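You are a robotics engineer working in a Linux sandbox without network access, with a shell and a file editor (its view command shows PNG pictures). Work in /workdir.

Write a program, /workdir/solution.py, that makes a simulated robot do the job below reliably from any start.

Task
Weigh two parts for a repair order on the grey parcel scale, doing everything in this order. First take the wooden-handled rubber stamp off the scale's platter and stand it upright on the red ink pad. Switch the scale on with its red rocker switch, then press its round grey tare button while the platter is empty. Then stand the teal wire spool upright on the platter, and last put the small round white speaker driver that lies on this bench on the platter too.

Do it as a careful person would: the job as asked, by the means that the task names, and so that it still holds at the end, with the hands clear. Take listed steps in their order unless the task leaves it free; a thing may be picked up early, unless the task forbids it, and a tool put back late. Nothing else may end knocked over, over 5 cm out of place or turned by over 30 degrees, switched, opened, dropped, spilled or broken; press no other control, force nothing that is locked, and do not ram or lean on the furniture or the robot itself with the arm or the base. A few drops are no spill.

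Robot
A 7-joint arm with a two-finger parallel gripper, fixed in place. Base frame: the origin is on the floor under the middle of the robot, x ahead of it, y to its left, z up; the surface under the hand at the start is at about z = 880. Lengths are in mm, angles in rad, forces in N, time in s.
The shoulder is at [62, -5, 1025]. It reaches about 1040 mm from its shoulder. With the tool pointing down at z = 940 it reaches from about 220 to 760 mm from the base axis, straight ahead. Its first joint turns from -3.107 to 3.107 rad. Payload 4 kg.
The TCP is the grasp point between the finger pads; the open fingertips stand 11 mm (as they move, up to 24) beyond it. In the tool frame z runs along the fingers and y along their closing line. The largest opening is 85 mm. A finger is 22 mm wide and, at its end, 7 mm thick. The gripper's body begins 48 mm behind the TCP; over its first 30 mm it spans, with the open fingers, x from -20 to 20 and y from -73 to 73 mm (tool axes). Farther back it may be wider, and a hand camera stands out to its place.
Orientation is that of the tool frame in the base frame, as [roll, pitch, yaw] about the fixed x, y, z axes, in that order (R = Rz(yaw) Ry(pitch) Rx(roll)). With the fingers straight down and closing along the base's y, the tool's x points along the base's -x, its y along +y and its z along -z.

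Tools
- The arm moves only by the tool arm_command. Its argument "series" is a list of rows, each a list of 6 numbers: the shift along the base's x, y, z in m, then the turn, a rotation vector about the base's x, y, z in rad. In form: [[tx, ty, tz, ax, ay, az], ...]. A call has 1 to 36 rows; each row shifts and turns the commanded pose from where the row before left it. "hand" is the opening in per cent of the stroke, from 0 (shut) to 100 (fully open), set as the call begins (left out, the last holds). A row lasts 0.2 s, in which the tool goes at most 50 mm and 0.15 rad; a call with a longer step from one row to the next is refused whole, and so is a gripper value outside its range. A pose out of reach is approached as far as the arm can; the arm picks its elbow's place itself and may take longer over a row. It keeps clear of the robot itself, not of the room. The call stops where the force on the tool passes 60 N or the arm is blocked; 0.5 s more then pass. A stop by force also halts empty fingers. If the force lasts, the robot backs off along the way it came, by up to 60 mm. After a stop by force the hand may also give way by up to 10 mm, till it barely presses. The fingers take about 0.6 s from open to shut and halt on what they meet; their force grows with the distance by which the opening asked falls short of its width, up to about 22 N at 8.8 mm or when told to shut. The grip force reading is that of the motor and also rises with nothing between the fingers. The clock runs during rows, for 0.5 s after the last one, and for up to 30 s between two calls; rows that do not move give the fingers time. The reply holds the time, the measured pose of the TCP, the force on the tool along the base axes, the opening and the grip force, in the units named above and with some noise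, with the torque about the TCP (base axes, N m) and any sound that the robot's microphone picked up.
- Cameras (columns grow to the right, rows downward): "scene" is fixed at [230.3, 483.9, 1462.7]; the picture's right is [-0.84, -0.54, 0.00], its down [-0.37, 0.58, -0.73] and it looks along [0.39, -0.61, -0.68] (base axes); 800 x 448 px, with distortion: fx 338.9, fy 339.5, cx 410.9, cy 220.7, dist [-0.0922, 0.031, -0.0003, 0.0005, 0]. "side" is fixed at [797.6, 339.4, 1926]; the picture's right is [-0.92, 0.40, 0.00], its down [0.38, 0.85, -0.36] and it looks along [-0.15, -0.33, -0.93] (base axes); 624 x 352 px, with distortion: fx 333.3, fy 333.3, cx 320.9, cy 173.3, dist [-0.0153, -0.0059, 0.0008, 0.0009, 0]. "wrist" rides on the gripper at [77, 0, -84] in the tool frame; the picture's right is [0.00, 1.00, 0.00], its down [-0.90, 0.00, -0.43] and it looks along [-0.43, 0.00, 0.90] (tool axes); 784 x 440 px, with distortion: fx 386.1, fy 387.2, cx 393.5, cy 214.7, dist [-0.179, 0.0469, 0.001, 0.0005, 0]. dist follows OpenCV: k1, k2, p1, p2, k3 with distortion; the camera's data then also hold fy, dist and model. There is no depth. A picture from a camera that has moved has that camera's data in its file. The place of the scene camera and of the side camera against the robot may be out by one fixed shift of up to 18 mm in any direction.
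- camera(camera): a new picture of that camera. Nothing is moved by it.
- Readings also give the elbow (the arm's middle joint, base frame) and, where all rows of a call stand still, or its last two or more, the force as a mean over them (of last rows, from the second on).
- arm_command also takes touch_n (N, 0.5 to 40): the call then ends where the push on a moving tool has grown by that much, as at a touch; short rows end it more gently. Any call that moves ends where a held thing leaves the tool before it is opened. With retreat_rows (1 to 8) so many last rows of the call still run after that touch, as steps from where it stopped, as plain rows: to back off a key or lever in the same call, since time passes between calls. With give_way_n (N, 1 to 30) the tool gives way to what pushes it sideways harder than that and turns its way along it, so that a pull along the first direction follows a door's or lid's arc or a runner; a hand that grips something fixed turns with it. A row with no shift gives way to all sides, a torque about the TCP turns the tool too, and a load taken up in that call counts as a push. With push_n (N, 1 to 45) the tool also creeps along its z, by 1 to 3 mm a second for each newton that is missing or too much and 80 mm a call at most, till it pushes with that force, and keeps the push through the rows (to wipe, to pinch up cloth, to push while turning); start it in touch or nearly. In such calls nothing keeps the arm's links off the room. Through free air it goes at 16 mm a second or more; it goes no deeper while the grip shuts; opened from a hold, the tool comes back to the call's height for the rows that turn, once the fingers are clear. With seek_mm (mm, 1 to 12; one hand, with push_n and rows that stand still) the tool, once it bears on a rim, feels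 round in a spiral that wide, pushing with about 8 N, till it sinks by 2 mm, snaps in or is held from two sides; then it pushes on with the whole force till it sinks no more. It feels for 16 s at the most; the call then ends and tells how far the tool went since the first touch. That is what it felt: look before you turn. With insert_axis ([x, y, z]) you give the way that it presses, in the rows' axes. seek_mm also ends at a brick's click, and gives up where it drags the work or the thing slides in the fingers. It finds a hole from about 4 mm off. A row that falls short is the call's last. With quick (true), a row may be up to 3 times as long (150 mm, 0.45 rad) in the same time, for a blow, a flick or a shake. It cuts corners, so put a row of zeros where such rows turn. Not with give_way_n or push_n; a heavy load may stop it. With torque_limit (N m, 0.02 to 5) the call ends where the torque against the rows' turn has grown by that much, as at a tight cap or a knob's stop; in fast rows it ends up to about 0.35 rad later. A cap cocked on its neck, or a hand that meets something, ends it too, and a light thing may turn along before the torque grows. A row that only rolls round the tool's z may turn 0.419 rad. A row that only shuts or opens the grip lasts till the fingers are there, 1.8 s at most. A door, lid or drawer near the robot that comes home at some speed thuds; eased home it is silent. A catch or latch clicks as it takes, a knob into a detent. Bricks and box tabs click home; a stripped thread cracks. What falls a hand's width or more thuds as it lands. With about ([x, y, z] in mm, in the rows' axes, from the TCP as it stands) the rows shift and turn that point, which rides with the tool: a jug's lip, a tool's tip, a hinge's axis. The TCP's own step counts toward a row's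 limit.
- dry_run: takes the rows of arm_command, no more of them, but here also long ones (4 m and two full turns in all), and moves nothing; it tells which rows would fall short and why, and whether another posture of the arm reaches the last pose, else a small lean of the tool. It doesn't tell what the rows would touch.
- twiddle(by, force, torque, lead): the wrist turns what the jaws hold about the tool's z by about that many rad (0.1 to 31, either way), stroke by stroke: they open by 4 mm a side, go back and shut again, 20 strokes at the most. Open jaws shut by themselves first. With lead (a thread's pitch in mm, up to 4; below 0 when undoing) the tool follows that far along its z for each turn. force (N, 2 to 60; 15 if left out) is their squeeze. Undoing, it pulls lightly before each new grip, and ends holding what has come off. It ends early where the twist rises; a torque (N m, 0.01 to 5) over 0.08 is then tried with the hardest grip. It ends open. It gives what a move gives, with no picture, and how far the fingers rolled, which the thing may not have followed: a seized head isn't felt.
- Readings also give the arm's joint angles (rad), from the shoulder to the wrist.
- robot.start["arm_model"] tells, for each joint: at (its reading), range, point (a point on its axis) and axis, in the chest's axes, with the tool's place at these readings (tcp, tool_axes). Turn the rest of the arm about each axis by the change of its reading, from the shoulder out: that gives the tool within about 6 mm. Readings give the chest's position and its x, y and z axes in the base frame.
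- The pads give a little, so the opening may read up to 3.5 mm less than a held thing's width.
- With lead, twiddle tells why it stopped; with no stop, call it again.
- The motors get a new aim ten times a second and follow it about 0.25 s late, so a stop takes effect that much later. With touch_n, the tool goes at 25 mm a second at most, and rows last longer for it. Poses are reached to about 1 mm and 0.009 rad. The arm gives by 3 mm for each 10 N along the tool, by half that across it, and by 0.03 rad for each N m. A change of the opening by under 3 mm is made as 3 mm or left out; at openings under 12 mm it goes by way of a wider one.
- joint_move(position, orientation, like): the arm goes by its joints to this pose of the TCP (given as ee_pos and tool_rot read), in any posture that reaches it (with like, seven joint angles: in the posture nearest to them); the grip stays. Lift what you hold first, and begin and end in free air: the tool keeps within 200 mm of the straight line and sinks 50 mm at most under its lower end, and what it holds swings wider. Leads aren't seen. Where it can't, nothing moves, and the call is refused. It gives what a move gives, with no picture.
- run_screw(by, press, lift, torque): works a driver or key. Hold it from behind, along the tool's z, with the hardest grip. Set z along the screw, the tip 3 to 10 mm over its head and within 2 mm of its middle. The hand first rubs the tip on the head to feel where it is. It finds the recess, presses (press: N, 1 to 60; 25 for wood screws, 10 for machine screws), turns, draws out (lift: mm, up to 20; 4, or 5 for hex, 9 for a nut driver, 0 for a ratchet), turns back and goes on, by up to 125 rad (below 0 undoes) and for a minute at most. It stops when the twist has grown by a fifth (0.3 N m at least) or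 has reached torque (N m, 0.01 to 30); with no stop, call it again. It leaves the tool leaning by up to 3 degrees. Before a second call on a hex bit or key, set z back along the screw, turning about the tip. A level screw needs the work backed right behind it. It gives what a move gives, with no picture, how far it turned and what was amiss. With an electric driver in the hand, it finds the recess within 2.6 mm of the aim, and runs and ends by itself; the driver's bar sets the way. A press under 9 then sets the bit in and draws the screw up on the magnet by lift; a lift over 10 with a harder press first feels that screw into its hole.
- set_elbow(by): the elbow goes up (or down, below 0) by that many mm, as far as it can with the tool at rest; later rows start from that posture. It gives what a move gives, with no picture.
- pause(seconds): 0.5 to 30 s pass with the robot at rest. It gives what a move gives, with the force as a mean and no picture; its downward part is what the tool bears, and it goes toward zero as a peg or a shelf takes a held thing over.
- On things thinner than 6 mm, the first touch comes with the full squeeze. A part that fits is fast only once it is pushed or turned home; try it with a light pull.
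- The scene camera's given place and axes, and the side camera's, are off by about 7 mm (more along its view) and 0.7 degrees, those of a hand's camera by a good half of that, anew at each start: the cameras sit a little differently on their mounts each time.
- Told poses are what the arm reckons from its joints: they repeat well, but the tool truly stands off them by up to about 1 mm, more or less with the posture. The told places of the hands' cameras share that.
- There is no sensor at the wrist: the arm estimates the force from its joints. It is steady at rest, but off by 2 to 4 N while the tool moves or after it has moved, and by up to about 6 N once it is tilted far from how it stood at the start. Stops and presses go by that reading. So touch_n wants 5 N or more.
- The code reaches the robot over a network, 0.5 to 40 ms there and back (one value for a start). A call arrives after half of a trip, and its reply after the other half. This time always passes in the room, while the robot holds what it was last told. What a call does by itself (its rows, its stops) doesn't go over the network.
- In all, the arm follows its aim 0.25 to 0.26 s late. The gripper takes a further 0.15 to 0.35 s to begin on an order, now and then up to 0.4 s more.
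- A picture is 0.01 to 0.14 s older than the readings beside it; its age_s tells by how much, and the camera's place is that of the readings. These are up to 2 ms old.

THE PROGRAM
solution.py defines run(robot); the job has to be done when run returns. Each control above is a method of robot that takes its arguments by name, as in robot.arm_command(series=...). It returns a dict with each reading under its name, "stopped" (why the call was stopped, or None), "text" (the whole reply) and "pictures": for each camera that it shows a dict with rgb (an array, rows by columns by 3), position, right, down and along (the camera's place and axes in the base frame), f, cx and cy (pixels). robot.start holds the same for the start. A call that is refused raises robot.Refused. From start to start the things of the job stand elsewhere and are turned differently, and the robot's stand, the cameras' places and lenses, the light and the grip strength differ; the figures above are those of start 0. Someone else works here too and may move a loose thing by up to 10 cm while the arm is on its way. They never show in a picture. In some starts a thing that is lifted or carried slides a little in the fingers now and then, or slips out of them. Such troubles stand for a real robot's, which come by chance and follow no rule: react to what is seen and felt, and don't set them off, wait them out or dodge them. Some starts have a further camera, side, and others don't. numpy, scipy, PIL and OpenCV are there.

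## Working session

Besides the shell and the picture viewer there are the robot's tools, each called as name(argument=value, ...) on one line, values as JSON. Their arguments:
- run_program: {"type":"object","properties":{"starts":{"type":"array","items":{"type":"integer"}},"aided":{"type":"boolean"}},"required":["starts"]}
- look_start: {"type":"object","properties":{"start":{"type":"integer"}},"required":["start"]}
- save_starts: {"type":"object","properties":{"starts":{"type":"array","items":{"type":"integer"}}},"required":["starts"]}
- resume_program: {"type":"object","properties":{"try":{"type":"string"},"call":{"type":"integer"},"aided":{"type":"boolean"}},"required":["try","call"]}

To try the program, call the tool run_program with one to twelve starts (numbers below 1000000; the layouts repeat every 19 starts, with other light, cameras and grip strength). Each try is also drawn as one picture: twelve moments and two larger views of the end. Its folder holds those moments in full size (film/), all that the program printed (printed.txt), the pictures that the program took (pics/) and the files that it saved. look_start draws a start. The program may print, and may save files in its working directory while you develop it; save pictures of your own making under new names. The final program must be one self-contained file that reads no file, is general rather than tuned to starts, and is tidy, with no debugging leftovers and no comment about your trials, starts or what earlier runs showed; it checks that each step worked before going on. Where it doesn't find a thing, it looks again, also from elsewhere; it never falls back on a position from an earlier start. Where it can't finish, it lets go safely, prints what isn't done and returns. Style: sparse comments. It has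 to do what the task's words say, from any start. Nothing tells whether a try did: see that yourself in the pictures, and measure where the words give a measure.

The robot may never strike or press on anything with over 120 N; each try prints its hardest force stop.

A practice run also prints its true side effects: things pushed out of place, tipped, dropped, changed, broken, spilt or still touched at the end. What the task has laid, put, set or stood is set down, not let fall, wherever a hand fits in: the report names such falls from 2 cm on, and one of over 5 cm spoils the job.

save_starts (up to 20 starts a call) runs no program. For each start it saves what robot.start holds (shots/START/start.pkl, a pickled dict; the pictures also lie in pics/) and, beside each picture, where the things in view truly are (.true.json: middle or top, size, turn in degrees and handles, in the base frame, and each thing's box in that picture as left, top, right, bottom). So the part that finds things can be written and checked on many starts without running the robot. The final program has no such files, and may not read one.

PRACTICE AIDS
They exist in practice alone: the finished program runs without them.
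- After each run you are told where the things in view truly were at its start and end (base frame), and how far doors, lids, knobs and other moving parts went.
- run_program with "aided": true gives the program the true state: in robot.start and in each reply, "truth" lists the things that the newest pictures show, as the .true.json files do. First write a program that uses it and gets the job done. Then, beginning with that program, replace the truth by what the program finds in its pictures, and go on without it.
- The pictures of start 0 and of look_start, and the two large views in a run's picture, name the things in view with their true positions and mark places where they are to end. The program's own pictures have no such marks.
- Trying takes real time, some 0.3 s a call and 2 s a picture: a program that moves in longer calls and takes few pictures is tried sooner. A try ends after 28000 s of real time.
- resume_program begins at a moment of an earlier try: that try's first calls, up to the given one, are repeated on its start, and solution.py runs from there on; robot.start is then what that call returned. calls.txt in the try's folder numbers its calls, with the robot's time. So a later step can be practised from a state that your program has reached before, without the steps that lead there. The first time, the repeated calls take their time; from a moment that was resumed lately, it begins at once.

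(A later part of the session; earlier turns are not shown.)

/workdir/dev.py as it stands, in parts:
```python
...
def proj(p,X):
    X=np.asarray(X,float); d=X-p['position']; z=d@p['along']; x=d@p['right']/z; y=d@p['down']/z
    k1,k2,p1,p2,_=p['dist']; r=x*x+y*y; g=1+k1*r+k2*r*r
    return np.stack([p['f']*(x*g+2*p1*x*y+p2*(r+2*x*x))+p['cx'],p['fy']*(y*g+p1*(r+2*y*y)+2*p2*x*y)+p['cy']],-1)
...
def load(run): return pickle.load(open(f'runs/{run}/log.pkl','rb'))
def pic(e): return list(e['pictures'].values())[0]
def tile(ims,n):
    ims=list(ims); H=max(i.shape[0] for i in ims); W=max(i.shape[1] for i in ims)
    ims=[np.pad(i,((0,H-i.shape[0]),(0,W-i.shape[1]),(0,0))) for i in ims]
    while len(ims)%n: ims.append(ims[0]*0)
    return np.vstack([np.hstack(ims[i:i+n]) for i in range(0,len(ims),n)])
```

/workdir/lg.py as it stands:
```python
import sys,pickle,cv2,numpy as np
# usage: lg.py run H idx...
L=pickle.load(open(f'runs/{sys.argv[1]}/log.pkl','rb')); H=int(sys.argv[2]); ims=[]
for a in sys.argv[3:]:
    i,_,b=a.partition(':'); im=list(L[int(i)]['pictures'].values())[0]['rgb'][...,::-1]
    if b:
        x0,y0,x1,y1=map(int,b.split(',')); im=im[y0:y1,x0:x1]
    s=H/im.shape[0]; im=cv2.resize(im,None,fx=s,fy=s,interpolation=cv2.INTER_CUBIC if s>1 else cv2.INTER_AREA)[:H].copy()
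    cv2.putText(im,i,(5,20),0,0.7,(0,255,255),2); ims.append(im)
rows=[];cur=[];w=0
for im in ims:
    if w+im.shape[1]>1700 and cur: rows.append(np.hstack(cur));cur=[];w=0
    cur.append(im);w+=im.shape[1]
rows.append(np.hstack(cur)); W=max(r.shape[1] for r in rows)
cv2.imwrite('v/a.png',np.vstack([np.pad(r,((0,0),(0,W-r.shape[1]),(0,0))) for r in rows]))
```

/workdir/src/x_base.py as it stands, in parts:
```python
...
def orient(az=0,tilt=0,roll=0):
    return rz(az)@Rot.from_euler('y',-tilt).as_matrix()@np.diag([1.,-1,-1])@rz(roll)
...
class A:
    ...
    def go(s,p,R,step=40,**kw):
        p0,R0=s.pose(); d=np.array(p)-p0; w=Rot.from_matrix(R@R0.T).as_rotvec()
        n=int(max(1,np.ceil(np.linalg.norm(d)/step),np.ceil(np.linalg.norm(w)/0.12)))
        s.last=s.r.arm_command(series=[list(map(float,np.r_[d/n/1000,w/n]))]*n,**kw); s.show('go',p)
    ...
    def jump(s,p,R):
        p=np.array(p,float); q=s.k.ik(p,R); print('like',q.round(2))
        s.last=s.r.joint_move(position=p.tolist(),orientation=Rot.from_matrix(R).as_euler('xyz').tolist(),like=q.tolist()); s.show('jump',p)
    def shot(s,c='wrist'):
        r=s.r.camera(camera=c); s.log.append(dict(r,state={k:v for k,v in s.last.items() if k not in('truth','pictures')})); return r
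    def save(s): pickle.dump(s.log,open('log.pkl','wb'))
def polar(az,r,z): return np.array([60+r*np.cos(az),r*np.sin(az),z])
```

View /workdir/v/a.png

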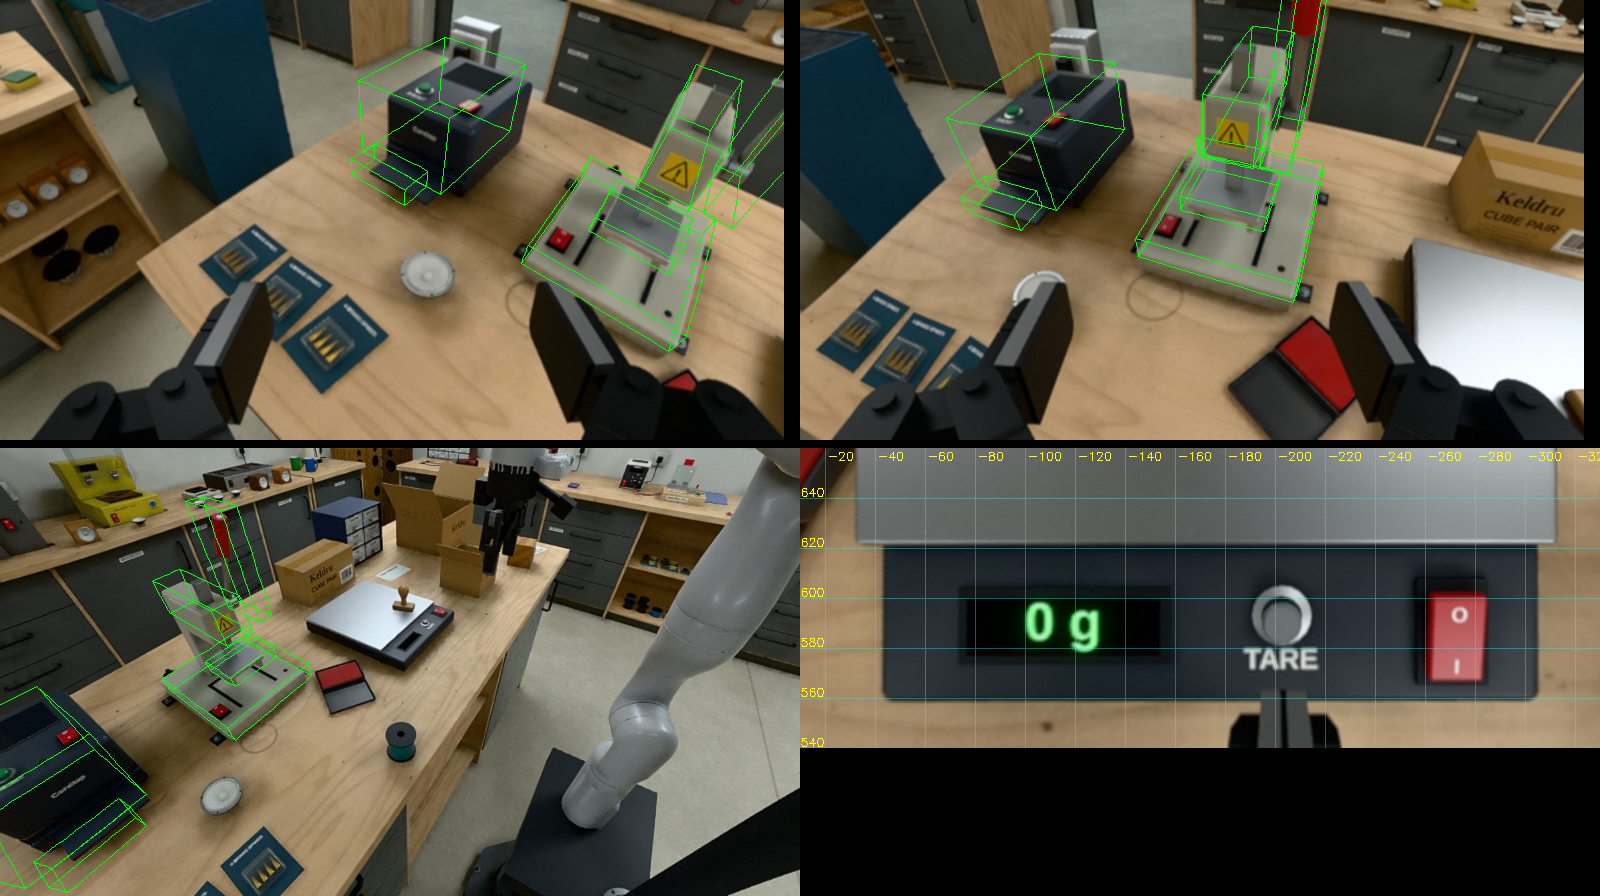

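```bash
cd /workdir; cat > src/x3.py <<'E'
def run(robot):
    a=A(robot); a.show=lambda *k:None
    azs=(-0.55,-0.25,0.05,0.35,0.65,0.95)
    a.jump(polar(0.2,420,1230),orient(0.2,0.45))
    for az in azs:
        a.go(polar(az,420,1230),orient(az,0.45)); a.shot()
    for az in (0.8,0.55,0.3,0.05,-0.2,-0.45):
        a.go(polar(az,540,1310),orient(az,0.95)); a.shot()
    if abs(robot.start['pictures']['scene']['position'][1]-488)<0.1:
        a.go(polar(0.3,480,1400),orient(0.3,1.0)); a.go(polar(0.45,400,1400),orient(1.5,1.7)); a.shot()
    a.save()
E
cat src/x_base.py src/x3.py | sed "s/; print('like',q.round(2))//" > solution.py
```

```text
(no output)
```

run_program(starts=[0,1,2,3,4,5,6,7,8,9], aided=true)

```text
start 0: the program ran to its end; ended at 30 s after 25 calls; force stops 0; side effects: none; picture: runs/004_start0/film.png
truly, at the start (base frame, mm): rubber stamp middle [678.0, -221.0, 969.0], turned 18.0 degrees; ink pad top [682.0, 66.0, 894.0], turned 58.0 degrees; parcel scale power switch middle [586.0, -270.0, 926.0], turned to -7.0 degrees (shut -7.0, open 7.0); parcel scale tare button middle [593.0, -200.0, 928.0], slid to -0.0 (shut 0.0, open 4.0); teal wire spool middle [436.0, 161.0, 907.0], turned -53.0 degrees; parcel scale platter top [758.0, -170.0, 930.0], turned -90.0 degrees; small 4 ohm driver middle [639.0, 431.0, 897.0], turned -91.0 degrees
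truly, at the end (base frame, mm): rubber stamp middle [678.0, -221.0, 969.0], turned 18.0 degrees; ink pad top [682.0, 66.0, 894.0], turned 58.0 degrees; parcel scale power switch middle [586.0, -270.0, 926.0], turned to -7.0 degrees (shut -7.0, open 7.0); parcel scale tare button middle [593.0, -200.0, 928.0], slid to -0.0 (shut 0.0, open 4.0); teal wire spool middle [436.0, 161.0, 907.0], turned -53.0 degrees; parcel scale platter top [758.0, -170.0, 930.0], turned -90.0 degrees; small 4 ohm driver middle [639.0, 431.0, 897.0], turned -91.0 degrees; open gift carton left flap middle [620.0, -454.0, 1022.0], turned to 125.0 degrees (shut 0.0, open 150.0); parcel scale middle [723.0, -170.0, 905.0], turned -90.0 degrees
truly, parts that move: parcel scale power switch turns from -7 (shut) to 7 (open) degrees: -7 at the start, -7 to -7 on the way, -7 at the end; parcel scale tare button slides from 0 (shut) to 4 (open) mm: -0 at the start, -0 to -0 on the way, -0 at the end; blister sealer lever turns from 0 (shut) to 75 (open) degrees: -0 at the start, -0 to -0 on the way, -0 at the end; blister sealer ram slides from 0 (shut) to 52 (open) mm: -0 at the start, -0 to -0 on the way, -0 at the end; open gift carton left flap turns from 0 (shut) to 150 (open) degrees: 125 at the start, 125 to 125 on the way, 125 at the end

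start 1: the program ran to its end; ended at 33 s after 28 calls; force stops 0; side effects: none; picture: runs/004_start1/film.png
truly, at the start (base frame, mm): rubber stamp middle [770.0, -123.0, 969.0], turned 156.0 degrees; ink pad top [611.0, 211.0, 894.0], turned -74.0 degrees; parcel scale power switch middle [513.0, -132.0, 926.0], turned to -7.0 degrees (shut -7.0, open 7.0); parcel scale tare button middle [520.0, -62.0, 928.0], slid to -0.0 (shut 0.0, open 4.0); teal wire spool middle [503.0, 173.0, 907.0], turned -169.0 degrees; parcel scale platter top [685.0, -32.0, 930.0], turned -90.0 degrees; small 4 ohm driver middle [663.0, 382.0, 897.0], turned -73.0 degrees; spike blister pack middle [500.0, 520.0, 888.0], turned -96.0 degrees
truly, at the end (base frame, mm): rubber stamp middle [770.0, -123.0, 969.0], turned 156.0 degrees; ink pad top [611.0, 211.0, 894.0], turned -74.0 degrees; parcel scale power switch middle [513.0, -132.0, 926.0], turned to -7.0 degrees (shut -7.0, open 7.0); parcel scale tare button middle [520.0, -62.0, 928.0], slid to -0.0 (shut 0.0, open 4.0); teal wire spool middle [503.0, 173.0, 907.0], turned -169.0 degrees; parcel scale platter top [685.0, -32.0, 930.0], turned -90.0 degrees; small 4 ohm driver middle [663.0, 382.0, 897.0], turned -73.0 degrees
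truly, parts that move: parcel scale power switch turns from -7 (shut) to 7 (open) degrees: -7 at the start, -7 to -7 on the way, -7 at the end; parcel scale tare button slides from 0 (shut) to 4 (open) mm: -0 at the start, -0 to -0 on the way, -0 at the end; blister sealer lever turns from 0 (shut) to 75 (open) degrees: -0 at the start, -0 to -0 on the way, -0 at the end; open gift carton left flap turns from 0 (shut) to 150 (open) degrees: 125 at the start, 125 to 125 on the way, 125 at the end; blister sealer ram slides from 0 (shut) to 52 (open) mm: -0 at the start, -0 to -0 on the way, -0 at the end

start 2: the program ran to its end; ended at 27 s after 25 calls; force stops 0; side effects: none; picture: runs/004_start2/film.png
truly, at the start (base frame, mm): rubber stamp middle [858.0, -36.0, 969.0], turned -132.0 degrees; ink pad top [447.0, 148.0, 894.0], turned -100.0 degrees; parcel scale power switch middle [602.0, -220.0, 926.0], turned to -7.0 degrees (shut -7.0, open 7.0); parcel scale tare button middle [609.0, -150.0, 928.0], slid to -0.0 (shut 0.0, open 4.0); teal wire spool middle [640.0, 289.0, 907.0], turned 115.0 degrees; parcel scale platter top [774.0, -120.0, 930.0], turned -90.0 degrees; small 4 ohm driver middle [791.0, 467.0, 897.0], turned 109.0 degrees; ink pad middle [483.0, 142.0, 888.0], turned -100.0 degrees; parcel scale middle [739.0, -120.0, 905.0], turned -90.0 degrees; open gift carton left flap middle [620.0, -404.0, 1022.0], turned to 125.0 degrees (shut 0.0, open 150.0)
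truly, at the end (base frame, mm): rubber stamp middle [858.0, -36.0, 969.0], turned -132.0 degrees; ink pad top [447.0, 148.0, 894.0], turned -100.0 degrees; parcel scale power switch middle [602.0, -220.0, 926.0], turned to -7.0 degrees (shut -7.0, open 7.0); parcel scale tare button middle [609.0, -150.0, 928.0], slid to -0.0 (shut 0.0, open 4.0); teal wire spool middle [640.0, 289.0, 907.0], turned 115.0 degrees; parcel scale platter top [774.0, -120.0, 930.0], turned -90.0 degrees; small 4 ohm driver middle [791.0, 467.0, 897.0], turned 109.0 degrees; open gift carton left flap middle [620.0, -404.0, 1022.0], turned to 125.0 degrees (shut 0.0, open 150.0)
truly, parts that move: parcel scale power switch turns from -7 (shut) to 7 (open) degrees: -7 at the start, -7 to -7 on the way, -7 at the end; parcel scale tare button slides from 0 (shut) to 4 (open) mm: -0 at the start, -0 to -0 on the way, -0 at the end; open gift carton left flap turns from 0 (shut) to 150 (open) degrees: 125 at the start, 125 to 125 on the way, 125 at the end; blister sealer lever turns from 0 (shut) to 75 (open) degrees: -0 at the start, -0 to -0 on the way, -0 at the end; blister sealer ram slides from 0 (shut) to 52 (open) mm: -0 at the start, -0 to -0 on the way, -0 at the end

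start 3: the program ran to its end; ended at 26 s after 25 calls; force stops 0; side effects: none; picture: runs/004_start3/film.png
truly, at the start (base frame, mm): rubber stamp middle [529.0, -151.0, 969.0], turned -1.0 degrees; ink pad top [636.0, 107.0, 894.0], turned 127.0 degrees; parcel scale power switch middle [463.0, -257.0, 926.0], turned to -7.0 degrees (shut -7.0, open 7.0); parcel scale tare button middle [470.0, -187.0, 928.0], slid to -0.0 (shut 0.0, open 4.0); teal wire spool middle [377.0, 448.0, 907.0], turned -42.0 degrees; parcel scale platter top [635.0, -157.0, 930.0], turned -90.0 degrees; small 4 ohm driver middle [571.0, 441.0, 897.0], turned -112.0 degrees; ink pad middle [607.0, 85.0, 888.0], turned 127.0 degrees; parcel scale middle [600.0, -157.0, 905.0], turned -90.0 degrees
truly, at the end (base frame, mm): rubber stamp middle [529.0, -151.0, 969.0], turned -1.0 degrees; ink pad top [636.0, 107.0, 894.0], turned 127.0 degrees; parcel scale power switch middle [463.0, -257.0, 926.0], turned to -7.0 degrees (shut -7.0, open 7.0); parcel scale tare button middle [470.0, -187.0, 928.0], slid to -0.0 (shut 0.0, open 4.0); teal wire spool middle [377.0, 448.0, 907.0], turned -42.0 degrees; parcel scale platter top [635.0, -157.0, 930.0], turned -90.0 degrees; small 4 ohm driver middle [571.0, 441.0, 897.0], turned -112.0 degrees; open gift carton left flap middle [570.0, -354.0, 1022.0], turned to 125.0 degrees (shut 0.0, open 150.0); parcel scale middle [600.0, -157.0, 905.0], turned -90.0 degrees; open gift carton right flap middle [570.0, -546.0, 1022.0], turned to 125.0 degrees (shut 0.0, open 150.0); open gift carton middle [570.0, -450.0, 935.0], turned -90.0 degrees
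truly, parts that move: parcel scale power switch turns from -7 (shut) to 7 (open) degrees: -7 at the start, -7 to -7 on the way, -7 at the end; parcel scale tare button slides from 0 (shut) to 4 (open) mm: -0 at the start, -0 to -0 on the way, -0 at the end; blister sealer lever turns from 0 (shut) to 75 (open) degrees: -0 at the start, -0 to -0 on the way, -0 at the end; blister sealer ram slides from 0 (shut) to 52 (open) mm: -0 at the start, -0 to -0 on the way, -0 at the end; open gift carton left flap turns from 0 (shut) to 150 (open) degrees: 125 at the start, 125 to 125 on the way, 125 at the end; open gift carton right flap turns from 0 (shut) to 150 (open) degrees: 125 at the start, 125 to 125 on the way, 125 at the end

start 4: the program ran to its end; ended at 28 s after 25 calls; force stops 0; side effects: none; picture: runs/004_start4/film.png
truly, at the start (base frame, mm): rubber stamp middle [753.0, -62.0, 969.0], turned 23.0 degrees; ink pad top [497.0, 261.0, 894.0], turned 102.0 degrees; parcel scale power switch middle [513.0, -90.0, 926.0], turned to -7.0 degrees (shut -7.0, open 7.0); parcel scale tare button middle [520.0, -20.0, 928.0], slid to -0.0 (shut 0.0, open 4.0); teal wire spool middle [624.0, 471.0, 907.0], turned -150.0 degrees; parcel scale platter top [685.0, 10.0, 930.0], turned -90.0 degrees; small 4 ohm driver middle [665.0, 337.0, 897.0], turned -145.0 degrees; open gift carton left flap middle [620.0, -354.0, 1022.0], turned to 125.0 degrees (shut 0.0, open 150.0); parcel scale middle [650.0, 10.0, 905.0], turned -90.0 degrees
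truly, at the end (base frame, mm): rubber stamp middle [753.0, -62.0, 969.0], turned 23.0 degrees; ink pad top [497.0, 261.0, 894.0], turned 102.0 degrees; parcel scale power switch middle [513.0, -90.0, 926.0], turned to -7.0 degrees (shut -7.0, open 7.0); parcel scale tare button middle [520.0, -20.0, 928.0], slid to -0.0 (shut 0.0, open 4.0); teal wire spool middle [624.0, 471.0, 907.0], turned -150.0 degrees; parcel scale platter top [685.0, 10.0, 930.0], turned -90.0 degrees; small 4 ohm driver middle [665.0, 337.0, 897.0], turned -145.0 degrees; open gift carton left flap middle [620.0, -354.0, 1022.0], turned to 125.0 degrees (shut 0.0, open 150.0); open gift carton right flap middle [620.0, -546.0, 1022.0], turned to 125.0 degrees (shut 0.0, open 150.0); open gift carton middle [620.0, -450.0, 935.0], turned -90.0 degrees
truly, parts that move: parcel scale power switch turns from -7 (shut) to 7 (open) degrees: -7 at the start, -7 to -7 on the way, -7 at the end; parcel scale tare button slides from 0 (shut) to 4 (open) mm: -0 at the start, -0 to -0 on the way, -0 at the end; open gift carton left flap turns from 0 (shut) to 150 (open) degrees: 125 at the start, 125 to 125 on the way, 125 at the end; blister sealer lever turns from 0 (shut) to 75 (open) degrees: -0 at the start, -0 to -0 on the way, -0 at the end; open gift carton right flap turns from 0 (shut) to 150 (open) degrees: 125 at the start, 125 to 125 on the way, 125 at the end; blister sealer ram slides from 0 (shut) to 52 (open) mm: -0 at the start, -0 to -0 on the way, -0 at the end

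start 5: the program ran to its end; ended at 28 s after 25 calls; force stops 0; side effects: none; picture: runs/004_start5/film.png
truly, at the start (base frame, mm): rubber stamp middle [780.0, -258.0, 969.0], turned 70.0 degrees; ink pad top [681.0, 56.0, 894.0], turned 122.0 degrees; parcel scale power switch middle [513.0, -338.0, 926.0], turned to -7.0 degrees (shut -7.0, open 7.0); parcel scale tare button middle [520.0, -268.0, 928.0], slid to -0.0 (shut 0.0, open 4.0); teal wire spool middle [533.0, 355.0, 907.0], turned 65.0 degrees; parcel scale platter top [685.0, -238.0, 930.0], turned -90.0 degrees; small 4 ohm driver middle [633.0, 420.0, 897.0], turned -75.0 degrees; open gift carton left flap middle [620.0, -404.0, 1022.0], turned to 125.0 degrees (shut 0.0, open 150.0)
truly, at the end (base frame, mm): rubber stamp middle [780.0, -258.0, 969.0], turned 70.0 degrees; ink pad top [681.0, 56.0, 894.0], turned 122.0 degrees; parcel scale power switch middle [513.0, -338.0, 926.0], turned to -7.0 degrees (shut -7.0, open 7.0); parcel scale tare button middle [520.0, -268.0, 928.0], slid to -0.0 (shut 0.0, open 4.0); teal wire spool middle [533.0, 355.0, 907.0], turned 65.0 degrees; parcel scale platter top [685.0, -238.0, 930.0], turned -90.0 degrees; small 4 ohm driver middle [633.0, 420.0, 897.0], turned -75.0 degrees; open gift carton left flap middle [620.0, -404.0, 1022.0], turned to 125.0 degrees (shut 0.0, open 150.0); parcel scale middle [650.0, -238.0, 905.0], turned -90.0 degrees
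truly, parts that move: parcel scale power switch turns from -7 (shut) to 7 (open) degrees: -7 at the start, -7 to -7 on the way, -7 at the end; parcel scale tare button slides from 0 (shut) to 4 (open) mm: -0 at the start, -0 to -0 on the way, -0 at the end; open gift carton left flap turns from 0 (shut) to 150 (open) degrees: 125 at the start, 125 to 125 on the way, 125 at the end; blister sealer lever turns from 0 (shut) to 75 (open) degrees: -0 at the start, -0 to -0 on the way, -0 at the end; blister sealer ram slides from 0 (shut) to 52 (open) mm: -0 at the start, -0 to -0 on the way, -0 at the end

start 6: the program ran to its end; ended at 27 s after 25 calls; force stops 0; side effects: none; picture: runs/004_start6/film.png
truly, at the start (base frame, mm): rubber stamp middle [701.0, -183.0, 969.0], turned 157.0 degrees; ink pad top [425.0, 150.0, 894.0], turned -68.0 degrees; parcel scale power switch middle [536.0, -220.0, 926.0], turned to -7.0 degrees (shut -7.0, open 7.0); parcel scale tare button middle [543.0, -150.0, 928.0], slid to -0.0 (shut 0.0, open 4.0); teal wire spool middle [411.0, 299.0, 907.0], turned 85.0 degrees; parcel scale platter top [708.0, -120.0, 930.0], turned -90.0 degrees; small 4 ohm driver middle [612.0, 247.0, 897.0], turned -13.0 degrees; ink pad middle [459.0, 163.0, 888.0], turned -68.0 degrees; blister sealer lever middle [771.0, 224.0, 1196.0], turned to -0.0 degrees (shut 0.0, open 75.0); spike blister pack middle [450.0, 520.0, 888.0], turned -96.0 degrees; blister sealer ram middle [780.0, 280.0, 1028.0], slid to -0.0 (shut 0.0, open 52.0); blister sealer power switch middle [750.0, 365.0, 926.0], turned to -7.0 degrees (shut -7.0, open 7.0)
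truly, at the end (base frame, mm): rubber stamp middle [701.0, -183.0, 969.0], turned 157.0 degrees; ink pad top [425.0, 150.0, 894.0], turned -68.0 degrees; parcel scale power switch middle [536.0, -220.0, 926.0], turned to -7.0 degrees (shut -7.0, open 7.0); parcel scale tare button middle [543.0, -150.0, 928.0], slid to -0.0 (shut 0.0, open 4.0); teal wire spool middle [411.0, 299.0, 907.0], turned 85.0 degrees; parcel scale platter top [708.0, -120.0, 930.0], turned -90.0 degrees; small 4 ohm driver middle [612.0, 247.0, 897.0], turned -13.0 degrees; open gift carton left flap middle [570.0, -404.0, 1022.0], turned to 125.0 degrees (shut 0.0, open 150.0); parcel scale middle [673.0, -120.0, 905.0], turned -90.0 degrees
truly, parts that move: parcel scale power switch turns from -7 (shut) to 7 (open) degrees: -7 at the start, -7 to -7 on the way, -7 at the end; parcel scale tare button slides from 0 (shut) to 4 (open) mm: -0 at the start, -0 to -0 on the way, -0 at the end; blister sealer lever turns from 0 (shut) to 75 (open) degrees: -0 at the start, -0 to -0 on the way, -0 at the end; blister sealer ram slides from 0 (shut) to 52 (open) mm: -0 at the start, -0 to -0 on the way, -0 at the end; blister sealer power switch turns from -7 (shut) to 7 (open) degrees: -7 at the start, -7 to -7 on the way, -7 at the end; open gift carton left flap turns from 0 (shut) to 150 (open) degrees: 125 at the start, 125 to 125 on the way, 125 at the end

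start 7: the program ran to its end; ended at 29 s after 25 calls; force stops 0; side effects: none; picture: runs/004_start7/film.png
truly, at the start (base frame, mm): rubber stamp middle [641.0, -172.0, 969.0], turned -108.0 degrees; ink pad top [442.0, 244.0, 894.0], turned 20.0 degrees; parcel scale power switch middle [513.0, -270.0, 926.0], turned to -7.0 degrees (shut -7.0, open 7.0); parcel scale tare button middle [520.0, -200.0, 928.0], slid to -0.0 (shut 0.0, open 4.0); teal wire spool middle [634.0, 360.0, 907.0], turned -121.0 degrees; parcel scale platter top [685.0, -170.0, 930.0], turned -90.0 degrees; small 4 ohm driver middle [661.0, 172.0, 897.0], turned -169.0 degrees; open gift carton left flap middle [620.0, -354.0, 1022.0], turned to 125.0 degrees (shut 0.0, open 150.0); parcel scale middle [650.0, -170.0, 905.0], turned -90.0 degrees
truly, at the end (base frame, mm): rubber stamp middle [641.0, -172.0, 969.0], turned -108.0 degrees; ink pad top [442.0, 244.0, 894.0], turned 20.0 degrees; parcel scale power switch middle [513.0, -270.0, 926.0], turned to -7.0 degrees (shut -7.0, open 7.0); parcel scale tare button middle [520.0, -200.0, 928.0], slid to -0.0 (shut 0.0, open 4.0); teal wire spool middle [634.0, 360.0, 907.0], turned -121.0 degrees; parcel scale platter top [685.0, -170.0, 930.0], turned -90.0 degrees; small 4 ohm driver middle [661.0, 172.0, 897.0], turned -169.0 degrees; open gift carton left flap middle [620.0, -354.0, 1022.0], turned to 125.0 degrees (shut 0.0, open 150.0); parcel scale middle [650.0, -170.0, 905.0], turned -90.0 degrees; open gift carton right flap middle [620.0, -546.0, 1022.0], turned to 125.0 degrees (shut 0.0, open 150.0); open gift carton middle [620.0, -450.0, 935.0], turned -90.0 degrees
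truly, parts that move: parcel scale power switch turns from -7 (shut) to 7 (open) degrees: -7 at the start, -7 to -7 on the way, -7 at the end; parcel scale tare button slides from 0 (shut) to 4 (open) mm: -0 at the start, -0 to -0 on the way, -0 at the end; open gift carton left flap turns from 0 (shut) to 150 (open) degrees: 125 at the start, 125 to 125 on the way, 125 at the end; blister sealer lever turns from 0 (shut) to 75 (open) degrees: -0 at the start, -0 to -0 on the way, -0 at the end; open gift carton right flap turns from 0 (shut) to 150 (open) degrees: 125 at the start, 125 to 125 on the way, 125 at the end; blister sealer ram slides from 0 (shut) to 52 (open) mm: -0 at the start, -0 to -0 on the way, -0 at the end

start 8: the program ran to its end; ended at 28 s after 25 calls; force stops 0; side effects: none; picture: runs/004_start8/film.png
truly, at the start (base frame, mm): rubber stamp middle [524.0, -55.0, 969.0], turned -128.0 degrees; ink pad top [427.0, 262.0, 894.0], turned 4.0 degrees; parcel scale power switch middle [399.0, -170.0, 926.0], turned to -7.0 degrees (shut -7.0, open 7.0); parcel scale tare button middle [406.0, -100.0, 928.0], slid to -0.0 (shut 0.0, open 4.0); teal wire spool middle [493.0, 432.0, 907.0], turned -157.0 degrees; parcel scale platter top [571.0, -70.0, 930.0], turned -90.0 degrees; small 4 ohm driver middle [564.0, 204.0, 897.0], turned -61.0 degrees; parcel scale middle [536.0, -70.0, 905.0], turned -90.0 degrees; open gift carton left flap middle [570.0, -354.0, 1022.0], turned to 125.0 degrees (shut 0.0, open 150.0); ink pad middle [425.0, 298.0, 888.0], turned 4.0 degrees
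truly, at the end (base frame, mm): rubber stamp middle [524.0, -55.0, 969.0], turned -128.0 degrees; ink pad top [427.0, 262.0, 894.0], turned 4.0 degrees; parcel scale power switch middle [399.0, -170.0, 926.0], turned to -7.0 degrees (shut -7.0, open 7.0); parcel scale tare button middle [406.0, -100.0, 928.0], slid to -0.0 (shut 0.0, open 4.0); teal wire spool middle [493.0, 432.0, 907.0], turned -157.0 degrees; parcel scale platter top [571.0, -70.0, 930.0], turned -90.0 degrees; small 4 ohm driver middle [564.0, 204.0, 897.0], turned -61.0 degrees; open gift carton left flap middle [570.0, -354.0, 1022.0], turned to 125.0 degrees (shut 0.0, open 150.0); open gift carton right flap middle [570.0, -546.0, 1022.0], turned to 125.0 degrees (shut 0.0, open 150.0); parcel scale middle [536.0, -70.0, 905.0], turned -90.0 degrees; open gift carton middle [570.0, -450.0, 935.0], turned -90.0 degrees
truly, parts that move: parcel scale power switch turns from -7 (shut) to 7 (open) degrees: -7 at the start, -7 to -7 on the way, -7 at the end; parcel scale tare button slides from 0 (shut) to 4 (open) mm: -0 at the start, -0 to -0 on the way, -0 at the end; open gift carton left flap turns from 0 (shut) to 150 (open) degrees: 125 at the start, 125 to 125 on the way, 125 at the end; blister sealer lever turns from 0 (shut) to 75 (open) degrees: -0 at the start, -0 to -0 on the way, -0 at the end; blister sealer ram slides from 0 (shut) to 52 (open) mm: -0 at the start, -0 to -0 on the way, -0 at the end; open gift carton right flap turns from 0 (shut) to 150 (open) degrees: 125 at the start, 125 to 125 on the way, 125 at the end

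start 9: the program ran to its end; ended at 28 s after 25 calls; force stops 0; side effects: none; picture: runs/004_start9/film.png
truly, at the start (base frame, mm): rubber stamp middle [603.0, 4.0, 969.0], turned 103.0 degrees; ink pad top [360.0, 143.0, 894.0], turned -53.0 degrees; parcel scale power switch middle [463.0, -184.0, 926.0], turned to -7.0 degrees (shut -7.0, open 7.0); parcel scale tare button middle [470.0, -114.0, 928.0], slid to -0.0 (shut 0.0, open 4.0); teal wire spool middle [391.0, 343.0, 907.0], turned 1.0 degrees; parcel scale platter top [635.0, -84.0, 930.0], turned -90.0 degrees; small 4 ohm driver middle [528.0, 326.0, 897.0], turned -61.0 degrees; ink pad middle [389.0, 165.0, 888.0], turned -53.0 degrees; parcel scale middle [600.0, -84.0, 905.0], turned -90.0 degrees; blister sealer lever middle [771.0, 174.0, 1196.0], turned to -0.0 degrees (shut 0.0, open 75.0)
truly, at the end (base frame, mm): rubber stamp middle [603.0, 4.0, 969.0], turned 103.0 degrees; ink pad top [360.0, 143.0, 894.0], turned -53.0 degrees; parcel scale power switch middle [463.0, -184.0, 926.0], turned to -7.0 degrees (shut -7.0, open 7.0); parcel scale tare button middle [470.0, -114.0, 928.0], slid to -0.0 (shut 0.0, open 4.0); teal wire spool middle [391.0, 343.0, 907.0], turned 1.0 degrees; parcel scale platter top [635.0, -84.0, 930.0], turned -90.0 degrees; small 4 ohm driver middle [528.0, 326.0, 897.0], turned -61.0 degrees; open gift carton left flap middle [570.0, -454.0, 1022.0], turned to 125.0 degrees (shut 0.0, open 150.0); parcel scale middle [600.0, -84.0, 905.0], turned -90.0 degrees
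truly, parts that move: parcel scale power switch turns from -7 (shut) to 7 (open) degrees: -7 at the start, -7 to -7 on the way, -7 at the end; parcel scale tare button slides from 0 (shut) to 4 (open) mm: -0 at the start, -0 to -0 on the way, -0 at the end; blister sealer lever turns from 0 (shut) to 75 (open) degrees: -0 at the start, -0 to -0 on the way, -0 at the end; blister sealer ram slides from 0 (shut) to 52 (open) mm: -0 at the start, -0 to -0 on the way, -0 at the end; open gift carton left flap turns from 0 (shut) to 150 (open) degrees: 125 at the start, 125 to 125 on the way, 125 at the end; blister sealer power switch turns from -7 (shut) to 7 (open) degrees: -7 at the start, -7 to -7 on the way, -7 at the end
```

```bash
cd /workdir; python3 lg.py 004_start1 220 0 1 2 3 4 5 6 7 8 9 10 12; python3 - <<'E'
from dev import *
L=load('004_start1'); print(proj(pic(L[12]),[397,488,1458]))
for e in L: print(e['state']['joint angles'])
E
```

```text
[350.9969357   99.47261888]
[-0.093, -0.072, 0.424, 1.433, 0.038, 1.323, -0.037]
[0.04, -0.068, 0.262, 1.436, 0.033, 1.316, -0.024]
[0.168, -0.056, 0.112, 1.422, 0.012, 1.328, -0.002]
[0.3, -0.049, -0.04, 1.414, -0.005, 1.333, 0.01]
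[0.433, -0.047, -0.195, 1.415, -0.017, 1.323, 0.014]
[0.571, -0.045, -0.351, 1.41, -0.024, 1.326, 0.024]
[0.492, -0.051, -0.272, 1.477, -0.061, 0.763, 0.056]
[0.372, -0.049, -0.159, 1.473, -0.031, 0.768, 0.026]
[0.251, -0.052, -0.04, 1.478, -0.016, 0.768, 0.019]
[0.129, -0.058, 0.079, 1.487, 0.002, 0.761, 0.003]
[0.009, -0.061, 0.192, 1.489, 0.037, 0.761, -0.035]
[-0.11, -0.063, 0.312, 1.482, 0.054, 0.775, -0.033]
[1.716, -0.651, 1.419, 1.717, -1.084, 1.157, 1.658]
```

View /workdir/v/a.png

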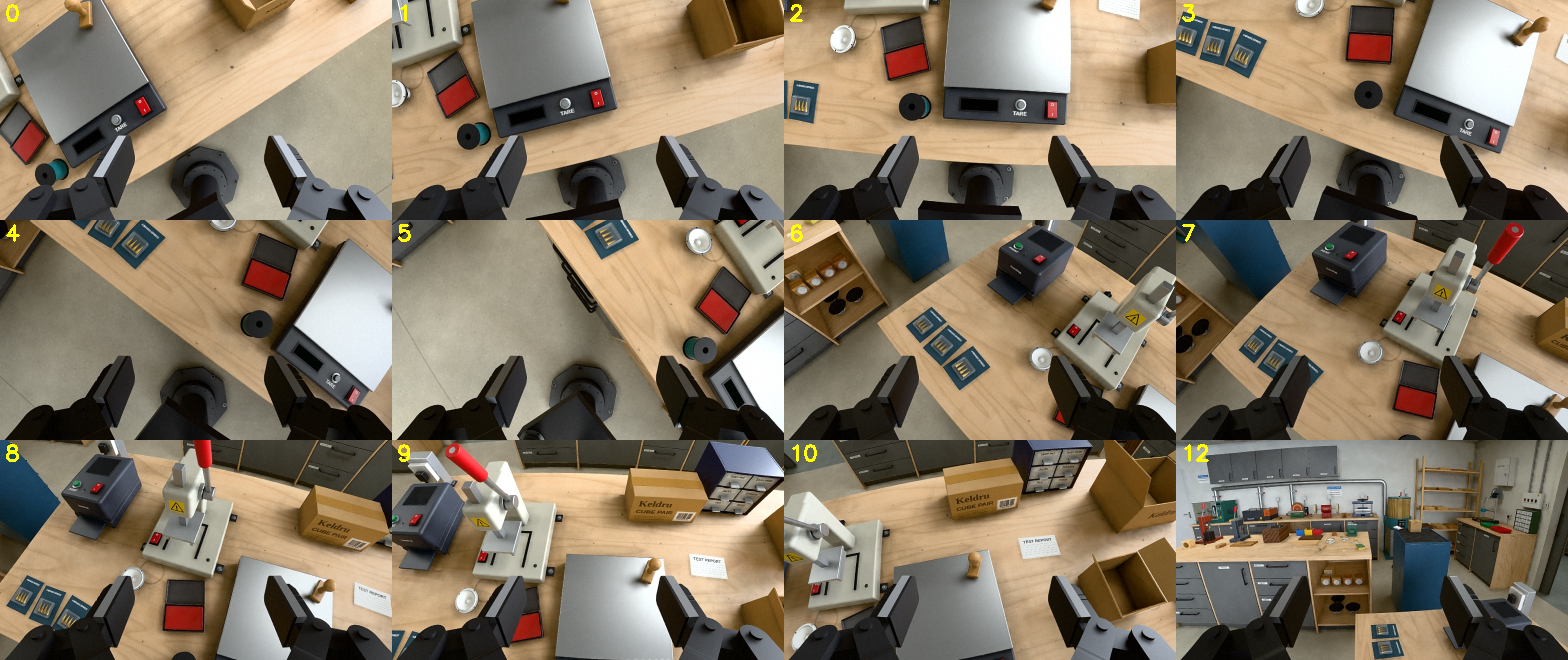

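```bash
cd /workdir; cat > src/a_head.py <<'E'
"""Stand the stamp on the ink pad, switch on and tare the scale, then weigh the spool and the driver."""
import itertools

import cv2
import numpy as np
from scipy import ndimage, optimize
from scipy.spatial.transform import Rotation

# Lengths are in mm, angles in rad.
BENCH = 880.0
PLATTER = BENCH + 50
INK = BENCH + 14
UP = np.array([0.0, 0.0, 1.0])
WORK_AREA = ((280.0, 1000.0), (-620.0, 720.0))
WOOD = np.array([1.26, 1.0, 0.70])


class Trouble(Exception):
    """The job cannot go on."""


def rot(vector):
    return cv2.Rodrigues(np.asarray(vector, float))[0]


def rotvec(matrix):
    return Rotation.from_matrix(matrix).as_rotvec()


def rz(angle):
    return rot([0, 0, angle])


def ry(angle):
    return rot([0, angle, 0])


def wrap(angle, period=2 * np.pi):
    return (angle + period / 2) % period - period / 2


def at_height(xy, z):
    return np.array([xy[0], xy[1], z], float)


def facing(heading, tilt):
    """Tool with its camera side toward heading and its fingers leaning out that way by tilt."""
    return rz(heading) @ ry(-tilt) @ np.diag([1.0, -1.0, -1.0])


def tip_reach(width):
    """How far the fingertips stand beyond the TCP at this opening."""
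    return 57 * np.sqrt(1 - (width / 114 - 0.094) ** 2) - 32.3


def box_corners(*spans):
    return np.array(list(itertools.product(*spans)), float)


E
cat > src/b_view.py <<'E'
# ---------------------------------------------------------------- pictures

class Optics:
    """What all pictures of the hand camera share: its offset on the mount and its colour balance."""

    def __init__(self):
        self.offset = np.zeros(6)
        self.gains = np.ones(3, np.float32)


class View:
    """One picture of the hand camera."""

    def __init__(self, picture, optics, tcp, tool, width):
        self.picture, self.optics = picture, optics
        self.told_axes = Rotation.from_matrix(
            np.column_stack([picture[k] for k in ("right", "down", "along")])).as_matrix()
        self.tcp, self.tool, self.width = tcp, tool, width
        self.refresh()

    def refresh(self):
        self.position = np.asarray(self.picture["position"]) + self.told_axes @ self.optics.offset[:3]
        self.axes = self.told_axes @ rot(self.optics.offset[3:])
        rgb = (self.picture["rgb"].astype(np.float32) + 4) * self.optics.gains
        hand = np.zeros(rgb.shape[:2], np.uint8)
        half, tip = self.width / 2, tip_reach(self.width)
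        parts = (box_corners((-12, 12), (half - 1, half + 9), (tip - 40, tip + 1)),
                 np.vstack([box_corners((-12, 12), (half, half + 16), (tip - 20,)),
                            box_corners((-15, 15), (half - 1, half + 24), (tip - 50,))]),
                 np.vstack([box_corners((-20, 20), (half - 3, half + 26), (tip - 46,)),
                            box_corners((-20, 20), (8, half / 3 + 58), (-62,))]))
        for part, side in itertools.product(parts, (1, -1)):
            pixels = self.project(self.tcp + (part * [1, side, 1]) @ self.tool.T)
            cv2.fillConvexPoly(hand, cv2.convexHull(pixels.astype(np.int32)), 1)
        margin = 13 if self.optics.offset.any() else 35
        self.image = np.dstack([rgb, 1 - cv2.dilate(hand, np.ones((margin, margin), np.uint8))])

    def project(self, points):
        local = (np.asarray(points) - self.position) @ self.axes
        flat = local[..., :2] / np.maximum(local[..., 2:], 1.0)
        x, y = flat[..., 0], flat[..., 1]
        p = self.picture
        k1, k2, p1, p2 = p["dist"][:4]
        r2 = np.minimum(x * x + y * y, 3.0)
        gain = 1 + r2 * (k1 + k2 * r2)
        u = x * gain + 2 * p1 * x * y + p2 * (r2 + 2 * x * x)
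        v = y * gain + 2 * p2 * x * y + p1 * (r2 + 2 * y * y)
        pixels = np.stack([p["f"] * u + p["cx"], p["fy"] * v + p["cy"]], -1)
        return np.where(local[..., 2:] > 1, np.clip(pixels, -4e3, 4e3), -4e3).astype(np.float32)

    def sample(self, points, image=None):
        """Colours at a 2-D array of points, and whether each is in plain view."""
        found = cv2.remap(self.image if image is None else image, self.project(points), None, cv2.INTER_LINEAR)
        return found[..., :-1], found[..., -1] > 0.99

    def distance(self, point):
        return np.linalg.norm(point - self.position)


def plane(x_span, y_span, z, step):
    x, y = np.meshgrid(np.arange(*x_span, step), np.arange(*y_span, step), indexing="ij")
    return np.dstack([x, y, np.full_like(x, z)])


def patch(centre, reach, step, yaw=0.0):
    """A level square grid of points round centre."""
    span = (-reach, reach + step / 2)
    return plane(span, span, 0.0, step) @ rz(yaw).T + centre


def tones(rgb):
    """Log brightness, log red over green and log blue over green."""
    log = np.log(np.maximum(rgb, 1))
    return log.mean(-1), log[..., 0] - log[..., 1], log[..., 2] - log[..., 1]


def is_wood(rgb):
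    _, red, blue = tones(rgb)
    return (abs(red - np.log(WOOD[0])) < 0.11) & (abs(blue - np.log(WOOD[2])) < 0.16) & (rgb[..., 1] > 45)


def blur(image, sigma):
    return cv2.GaussianBlur(image.astype(np.float32), (0, 0), sigma)


def balance_colours(views, optics):
    """Scale the channels so that the commonest warm colour, the bench top, has the tone WOOD."""
    grid = plane((420, 800), (-350, 500), BENCH, 4.0)
    colours = np.vstack([rgb[seen] for rgb, seen in (v.sample(grid) for v in views)])
    _, red, blue = tones(colours)
    warm = (red - blue > 0.3) & (red < 0.7) & (colours[:, 1] > 50)
    chroma = np.column_stack([red, blue])[warm]
    mode = np.median(chroma, axis=0)
    for _ in range(5):
        near = np.argsort(np.linalg.norm(chroma - mode, axis=1))[:len(chroma) // 2]
        mode = np.median(chroma[near], axis=0)
    optics.gains *= (WOOD / np.exp([mode[0], 0, mode[1]])).astype(np.float32)
    for view in views:
        view.refresh()


def calibrate_mount(views, optics):
    """Find the camera's offset on its mount that makes the wood grain agree between the views."""
    prior = np.array([3.0] * 3 + [0.006] * 3) ** -2
    for step, rounds in ((4.0, 4), (2.0, 4), (1.4, 3)):
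        grid = plane((330, 860), (-450, 560), BENCH, step)
        sums = np.zeros(grid.shape[:2] + (8,), np.float32)
        for _ in range(rounds):
            sums[:] = 0
            layers = []
            for view in views:
                rgb, seen = view.sample(grid)
                wood = (seen & is_wood(blur(rgb, 1.0))).astype(np.uint8)
                use = cv2.erode(wood, np.ones((7, 7), np.uint8)) > 0
                light = tones(rgb)[0] * wood
                grain = blur(light, 1.0) / (blur(wood, 1.0) + 1e-6) - blur(light, 3.0) / (blur(wood, 3.0) + 1e-6)
                slope = np.column_stack([g[use] for g in np.gradient(grain, step)])
                ray = grid[use] - view.position
                slope = np.column_stack([slope, -(slope * ray[:, :2]).sum(1) / ray[:, 2]])
                rows = np.column_stack([slope @ view.axes, np.cross(ray, slope) @ view.axes,
                                        grain[use], np.ones(len(ray))])
                sums[use] += rows
                layers.append((use, rows))
            rows = np.vstack([(r - sums[use] / sums[use][:, 7:])[sums[use][:, 7] > 1.5] for use, r in layers])
            spread = 1.5 * np.median(abs(rows[:, 6]))
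            weight = 1 / (spread ** 2 + (rows[:, 6] / 3) ** 2) / 30
            normal = rows[:, :7].T @ (rows[:, :7] * weight[:, None])
            optics.offset += np.linalg.solve(normal[:6, :6] + np.diag(prior), normal[:6, 6] - prior * optics.offset)
            for view in views:
                view.refresh()


E
cat > dv.py <<'E'
import pickle,sys,time,glob,numpy as np,cv2,os
from dev import load,pic,tile
from scipy.spatial.transform import Rotation
S={}
exec(''.join(open(f).read() for f in sorted(glob.glob('src/[a-w]_*.py'))),S)
globals().update({k:v for k,v in S.items() if not k.startswith('__')})
def mkview(e,o):
    s=e['state']; return View(pic(e),o,np.array(s['ee_pos']),Rotation.from_euler('xyz',s['tool_rot']).as_matrix(),s['grip_width'])
def survey(run,n=12,cal=True):
    L=load(run); o=Optics(); V=[mkview(e,o) for e in L[:n]]; balance_colours(V,o)
    f=f'runs/{run}/cal.npy'
    if cal and os.path.exists(f):
        o.offset=np.load(f); [v.refresh() for v in V]
    elif cal:
        calibrate_mount(V,o); np.save(f,o.offset)
    return L,o,V
def tr(e):
    return {t['name']:t for t in e['truth'] if 'top' in t or t['name']!='ink pad'}
def alltr(L):
    T={}
    for e in L[::-1]: T.update(tr(e))
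    return T
def show(rgb): return np.clip(rgb[::-1,::-1,::-1],0,255).astype(np.uint8).copy()
np.set_printoptions(precision=2,suppress=True,linewidth=170)
E
python3 - <<'E'
from dv import *
ims=[]
for i in range(10):
    t=time.time(); L,o,V=survey(f'004_start{i}'); T=alltr(L)
    c=np.array(T['ink pad']['top']); 
    def errs():
        E=[]
        for v in V:
            g=patch(c,75,0.5); rgb,seen=v.sample(g); _,r,b=tones(rgb)
            m=(r>0.7)&seen&(rgb[...,0]>60)
            n,lab,st,_=cv2.connectedComponentsWithStats(m.astype(np.uint8))
            if n<2: continue
            m=lab==1+st[1:,4].argmax()
            if (cv2.dilate(m.astype(np.uint8),np.ones((9,9)))>0)[~seen].any() or m.sum()<15000: continue
            E.append(g[m].mean(0)[:2]-c[:2])
        return np.array(E)
    E=errs(); off=o.offset.copy(); o.offset=off*1e-9; [v.refresh() for v in V]; E0=errs()
    print(i,'%.1fs'%(time.time()-t),o.gains,off[:3],np.degrees(off[3:]),'cal',E.mean(0),E.std(0),'raw',E0.mean(0),E0.std(0),len(E))
    if i in(1,6):
        o.offset=off; V[7].refresh(); im=V[7].image; ims.append(np.clip(im[...,2::-1]+(1-im[...,3:])*[60,0,0],0,255).astype(np.uint8))
cv2.imwrite('v/a.png',tile(ims,2))
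E
```

```text
0 4.4s [1.05 1.   0.93] [-2.45  0.33 -1.91] [ 0.36 -0.01  0.06] cal [-0.36  0.06] [0.26 0.29] raw [-3.23 -2.41] [1.44 0.45] 7
1 4.0s [1.05 1.   0.92] [ 1.74  4.01 -1.82] [-0.04 -0.4   0.19] cal [ 0.84 -1.  ] [0.37 1.62] raw [ 4.01 -2.43] [1.94 5.15] 7
2 4.1s [1.02 1.   0.97] [-2.73  1.93 -0.9 ] [-0.06  0.3   0.08] cal [-0.34 -0.6 ] [0. 0.] raw [ 2.17 -0.1 ] [0. 0.] 1
3 3.8s [1.02 1.   1.  ] [-2.85 -0.51  2.8 ] [0.09 0.26 0.31] cal [-1.18  1.65] [0.42 1.15] raw [-1.75  1.82] [1.26 1.85] 8
4 4.0s [1.   1.   0.94] [-0.5   2.76  7.07] [-0.01  0.3   0.29] cal [-0.25  1.52] [0.3  0.36] raw [1.66 6.74] [0.56 2.23] 5
5 4.0s [1.04 1.   0.93] [ 0.82  3.44 13.03] [ 0.48  0.2  -0.47] cal [1.96 3.97] [0.37 0.74] raw [5.98 6.38] [5.11 4.57] 6
6 4.5s [1.02 1.   0.92] [ 4.76  1.44 -2.1 ] [ 0.36  0.14 -0.21] cal [ 0.57 -0.38] [0. 0.] raw [-2.49  4.95] [0. 0.] 1
7 4.7s [1.05 1.   0.96] [-0.44  0.3  -6.04] [-0.2  -0.19  0.22] cal [-0.1  -2.39] [0.14 0.19] raw [ 2.55 -3.55] [0.26 1.14] 2
8 4.4s [0.98 1.   0.97] [-0.92 -0.29  5.25] [0.   0.1  0.48] cal [0.9  0.69] [0.1  0.25] raw [0.75 0.24] [0. 0.] 3
9 4.1s [1.04 1.   0.97] [-2.45  1.17  0.14] [-0.17  0.12  0.34] cal [1.35 0.21] [0.09 0.36] raw [ 4.71 -0.4 ] [0.46 0.34] 2
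```

View /workdir/v/a.png

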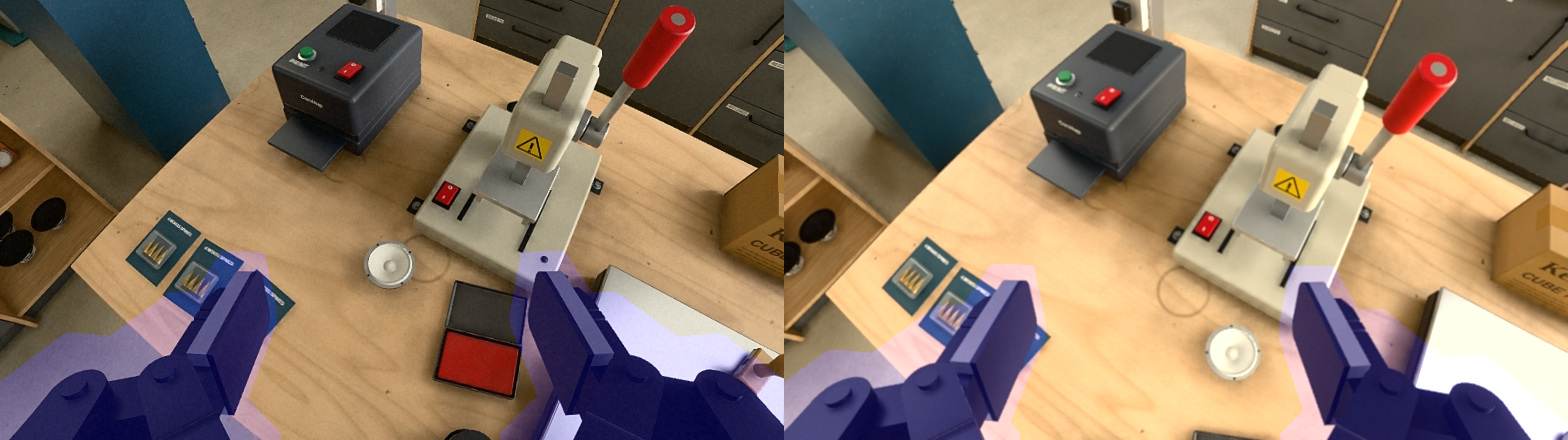

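```bash
cd /workdir; python3 - <<'E'
from dv import *
for i in (5,4,3,7):
    L,o,V=survey(f'004_start{i}'); T=alltr(L); c=np.array(T['ink pad']['top'])
    def errs():
        E=[]
        for v in V:
            g=patch(c,75,0.5); rgb,seen=v.sample(g); _,r,b=tones(rgb)
            m=(r>0.7)&seen&(rgb[...,0]>60)
            n,lab,st,_=cv2.connectedComponentsWithStats(m.astype(np.uint8))
            if n<2: continue
            m=lab==1+st[1:,4].argmax()
            if (cv2.dilate(m.astype(np.uint8),np.ones((9,9)))>0)[~seen].any() or m.sum()<15000: continue
            E.append(g[m].mean(0)[:2]-c[:2])
        return np.array(E)
    for k in range(3):
        calibrate_mount(V,o); E=errs(); print(i,o.offset[:3],np.degrees(o.offset[3:]),E.mean(0),E.std(0))
E
```

```text
5 [ 2.83  3.06 14.92] [ 0.03  0.22 -0.24] [-1.76  1.05] [0.23 0.47]
5 [ 3.11  3.13 15.34] [-0.06  0.22 -0.21] [-2.71  0.62] [0.25 0.42]
5 [ 3.12  3.13 15.43] [-0.08  0.22 -0.21] [-2.91  0.59] [0.25 0.4 ]
4 [0.31 2.45 7.91] [-0.24  0.31  0.37] [-1.17  0.06] [0.22 0.46]
4 [0.37 2.4  8.11] [-0.29  0.31  0.37] [-1.49 -0.16] [0.22 0.52]
4 [0.36 2.38 8.16] [-0.31  0.31  0.37] [-1.59 -0.2 ] [0.22 0.54]
3 [-2.36 -0.61  2.72] [0.11 0.25 0.34] [-0.86  1.26] [0.43 1.19]
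3 [-2.28 -0.63  2.7 ] [0.11 0.25 0.35] [-0.79  1.21] [0.43 1.2 ]
3 [-2.27 -0.64  2.7 ] [0.11 0.25 0.35] [-0.77  1.2 ] [0.43 1.2 ]
7 [-0.8   0.28 -6.16] [-0.19 -0.19  0.18] [-0.15 -2.  ] [0.15 0.19]
7 [-0.85  0.27 -6.17] [-0.19 -0.19  0.18] [-0.18 -1.95] [0.15 0.2 ]
7 [-0.87  0.27 -6.17] [-0.19 -0.19  0.17] [-0.19 -1.94] [0.15 0.19]
```

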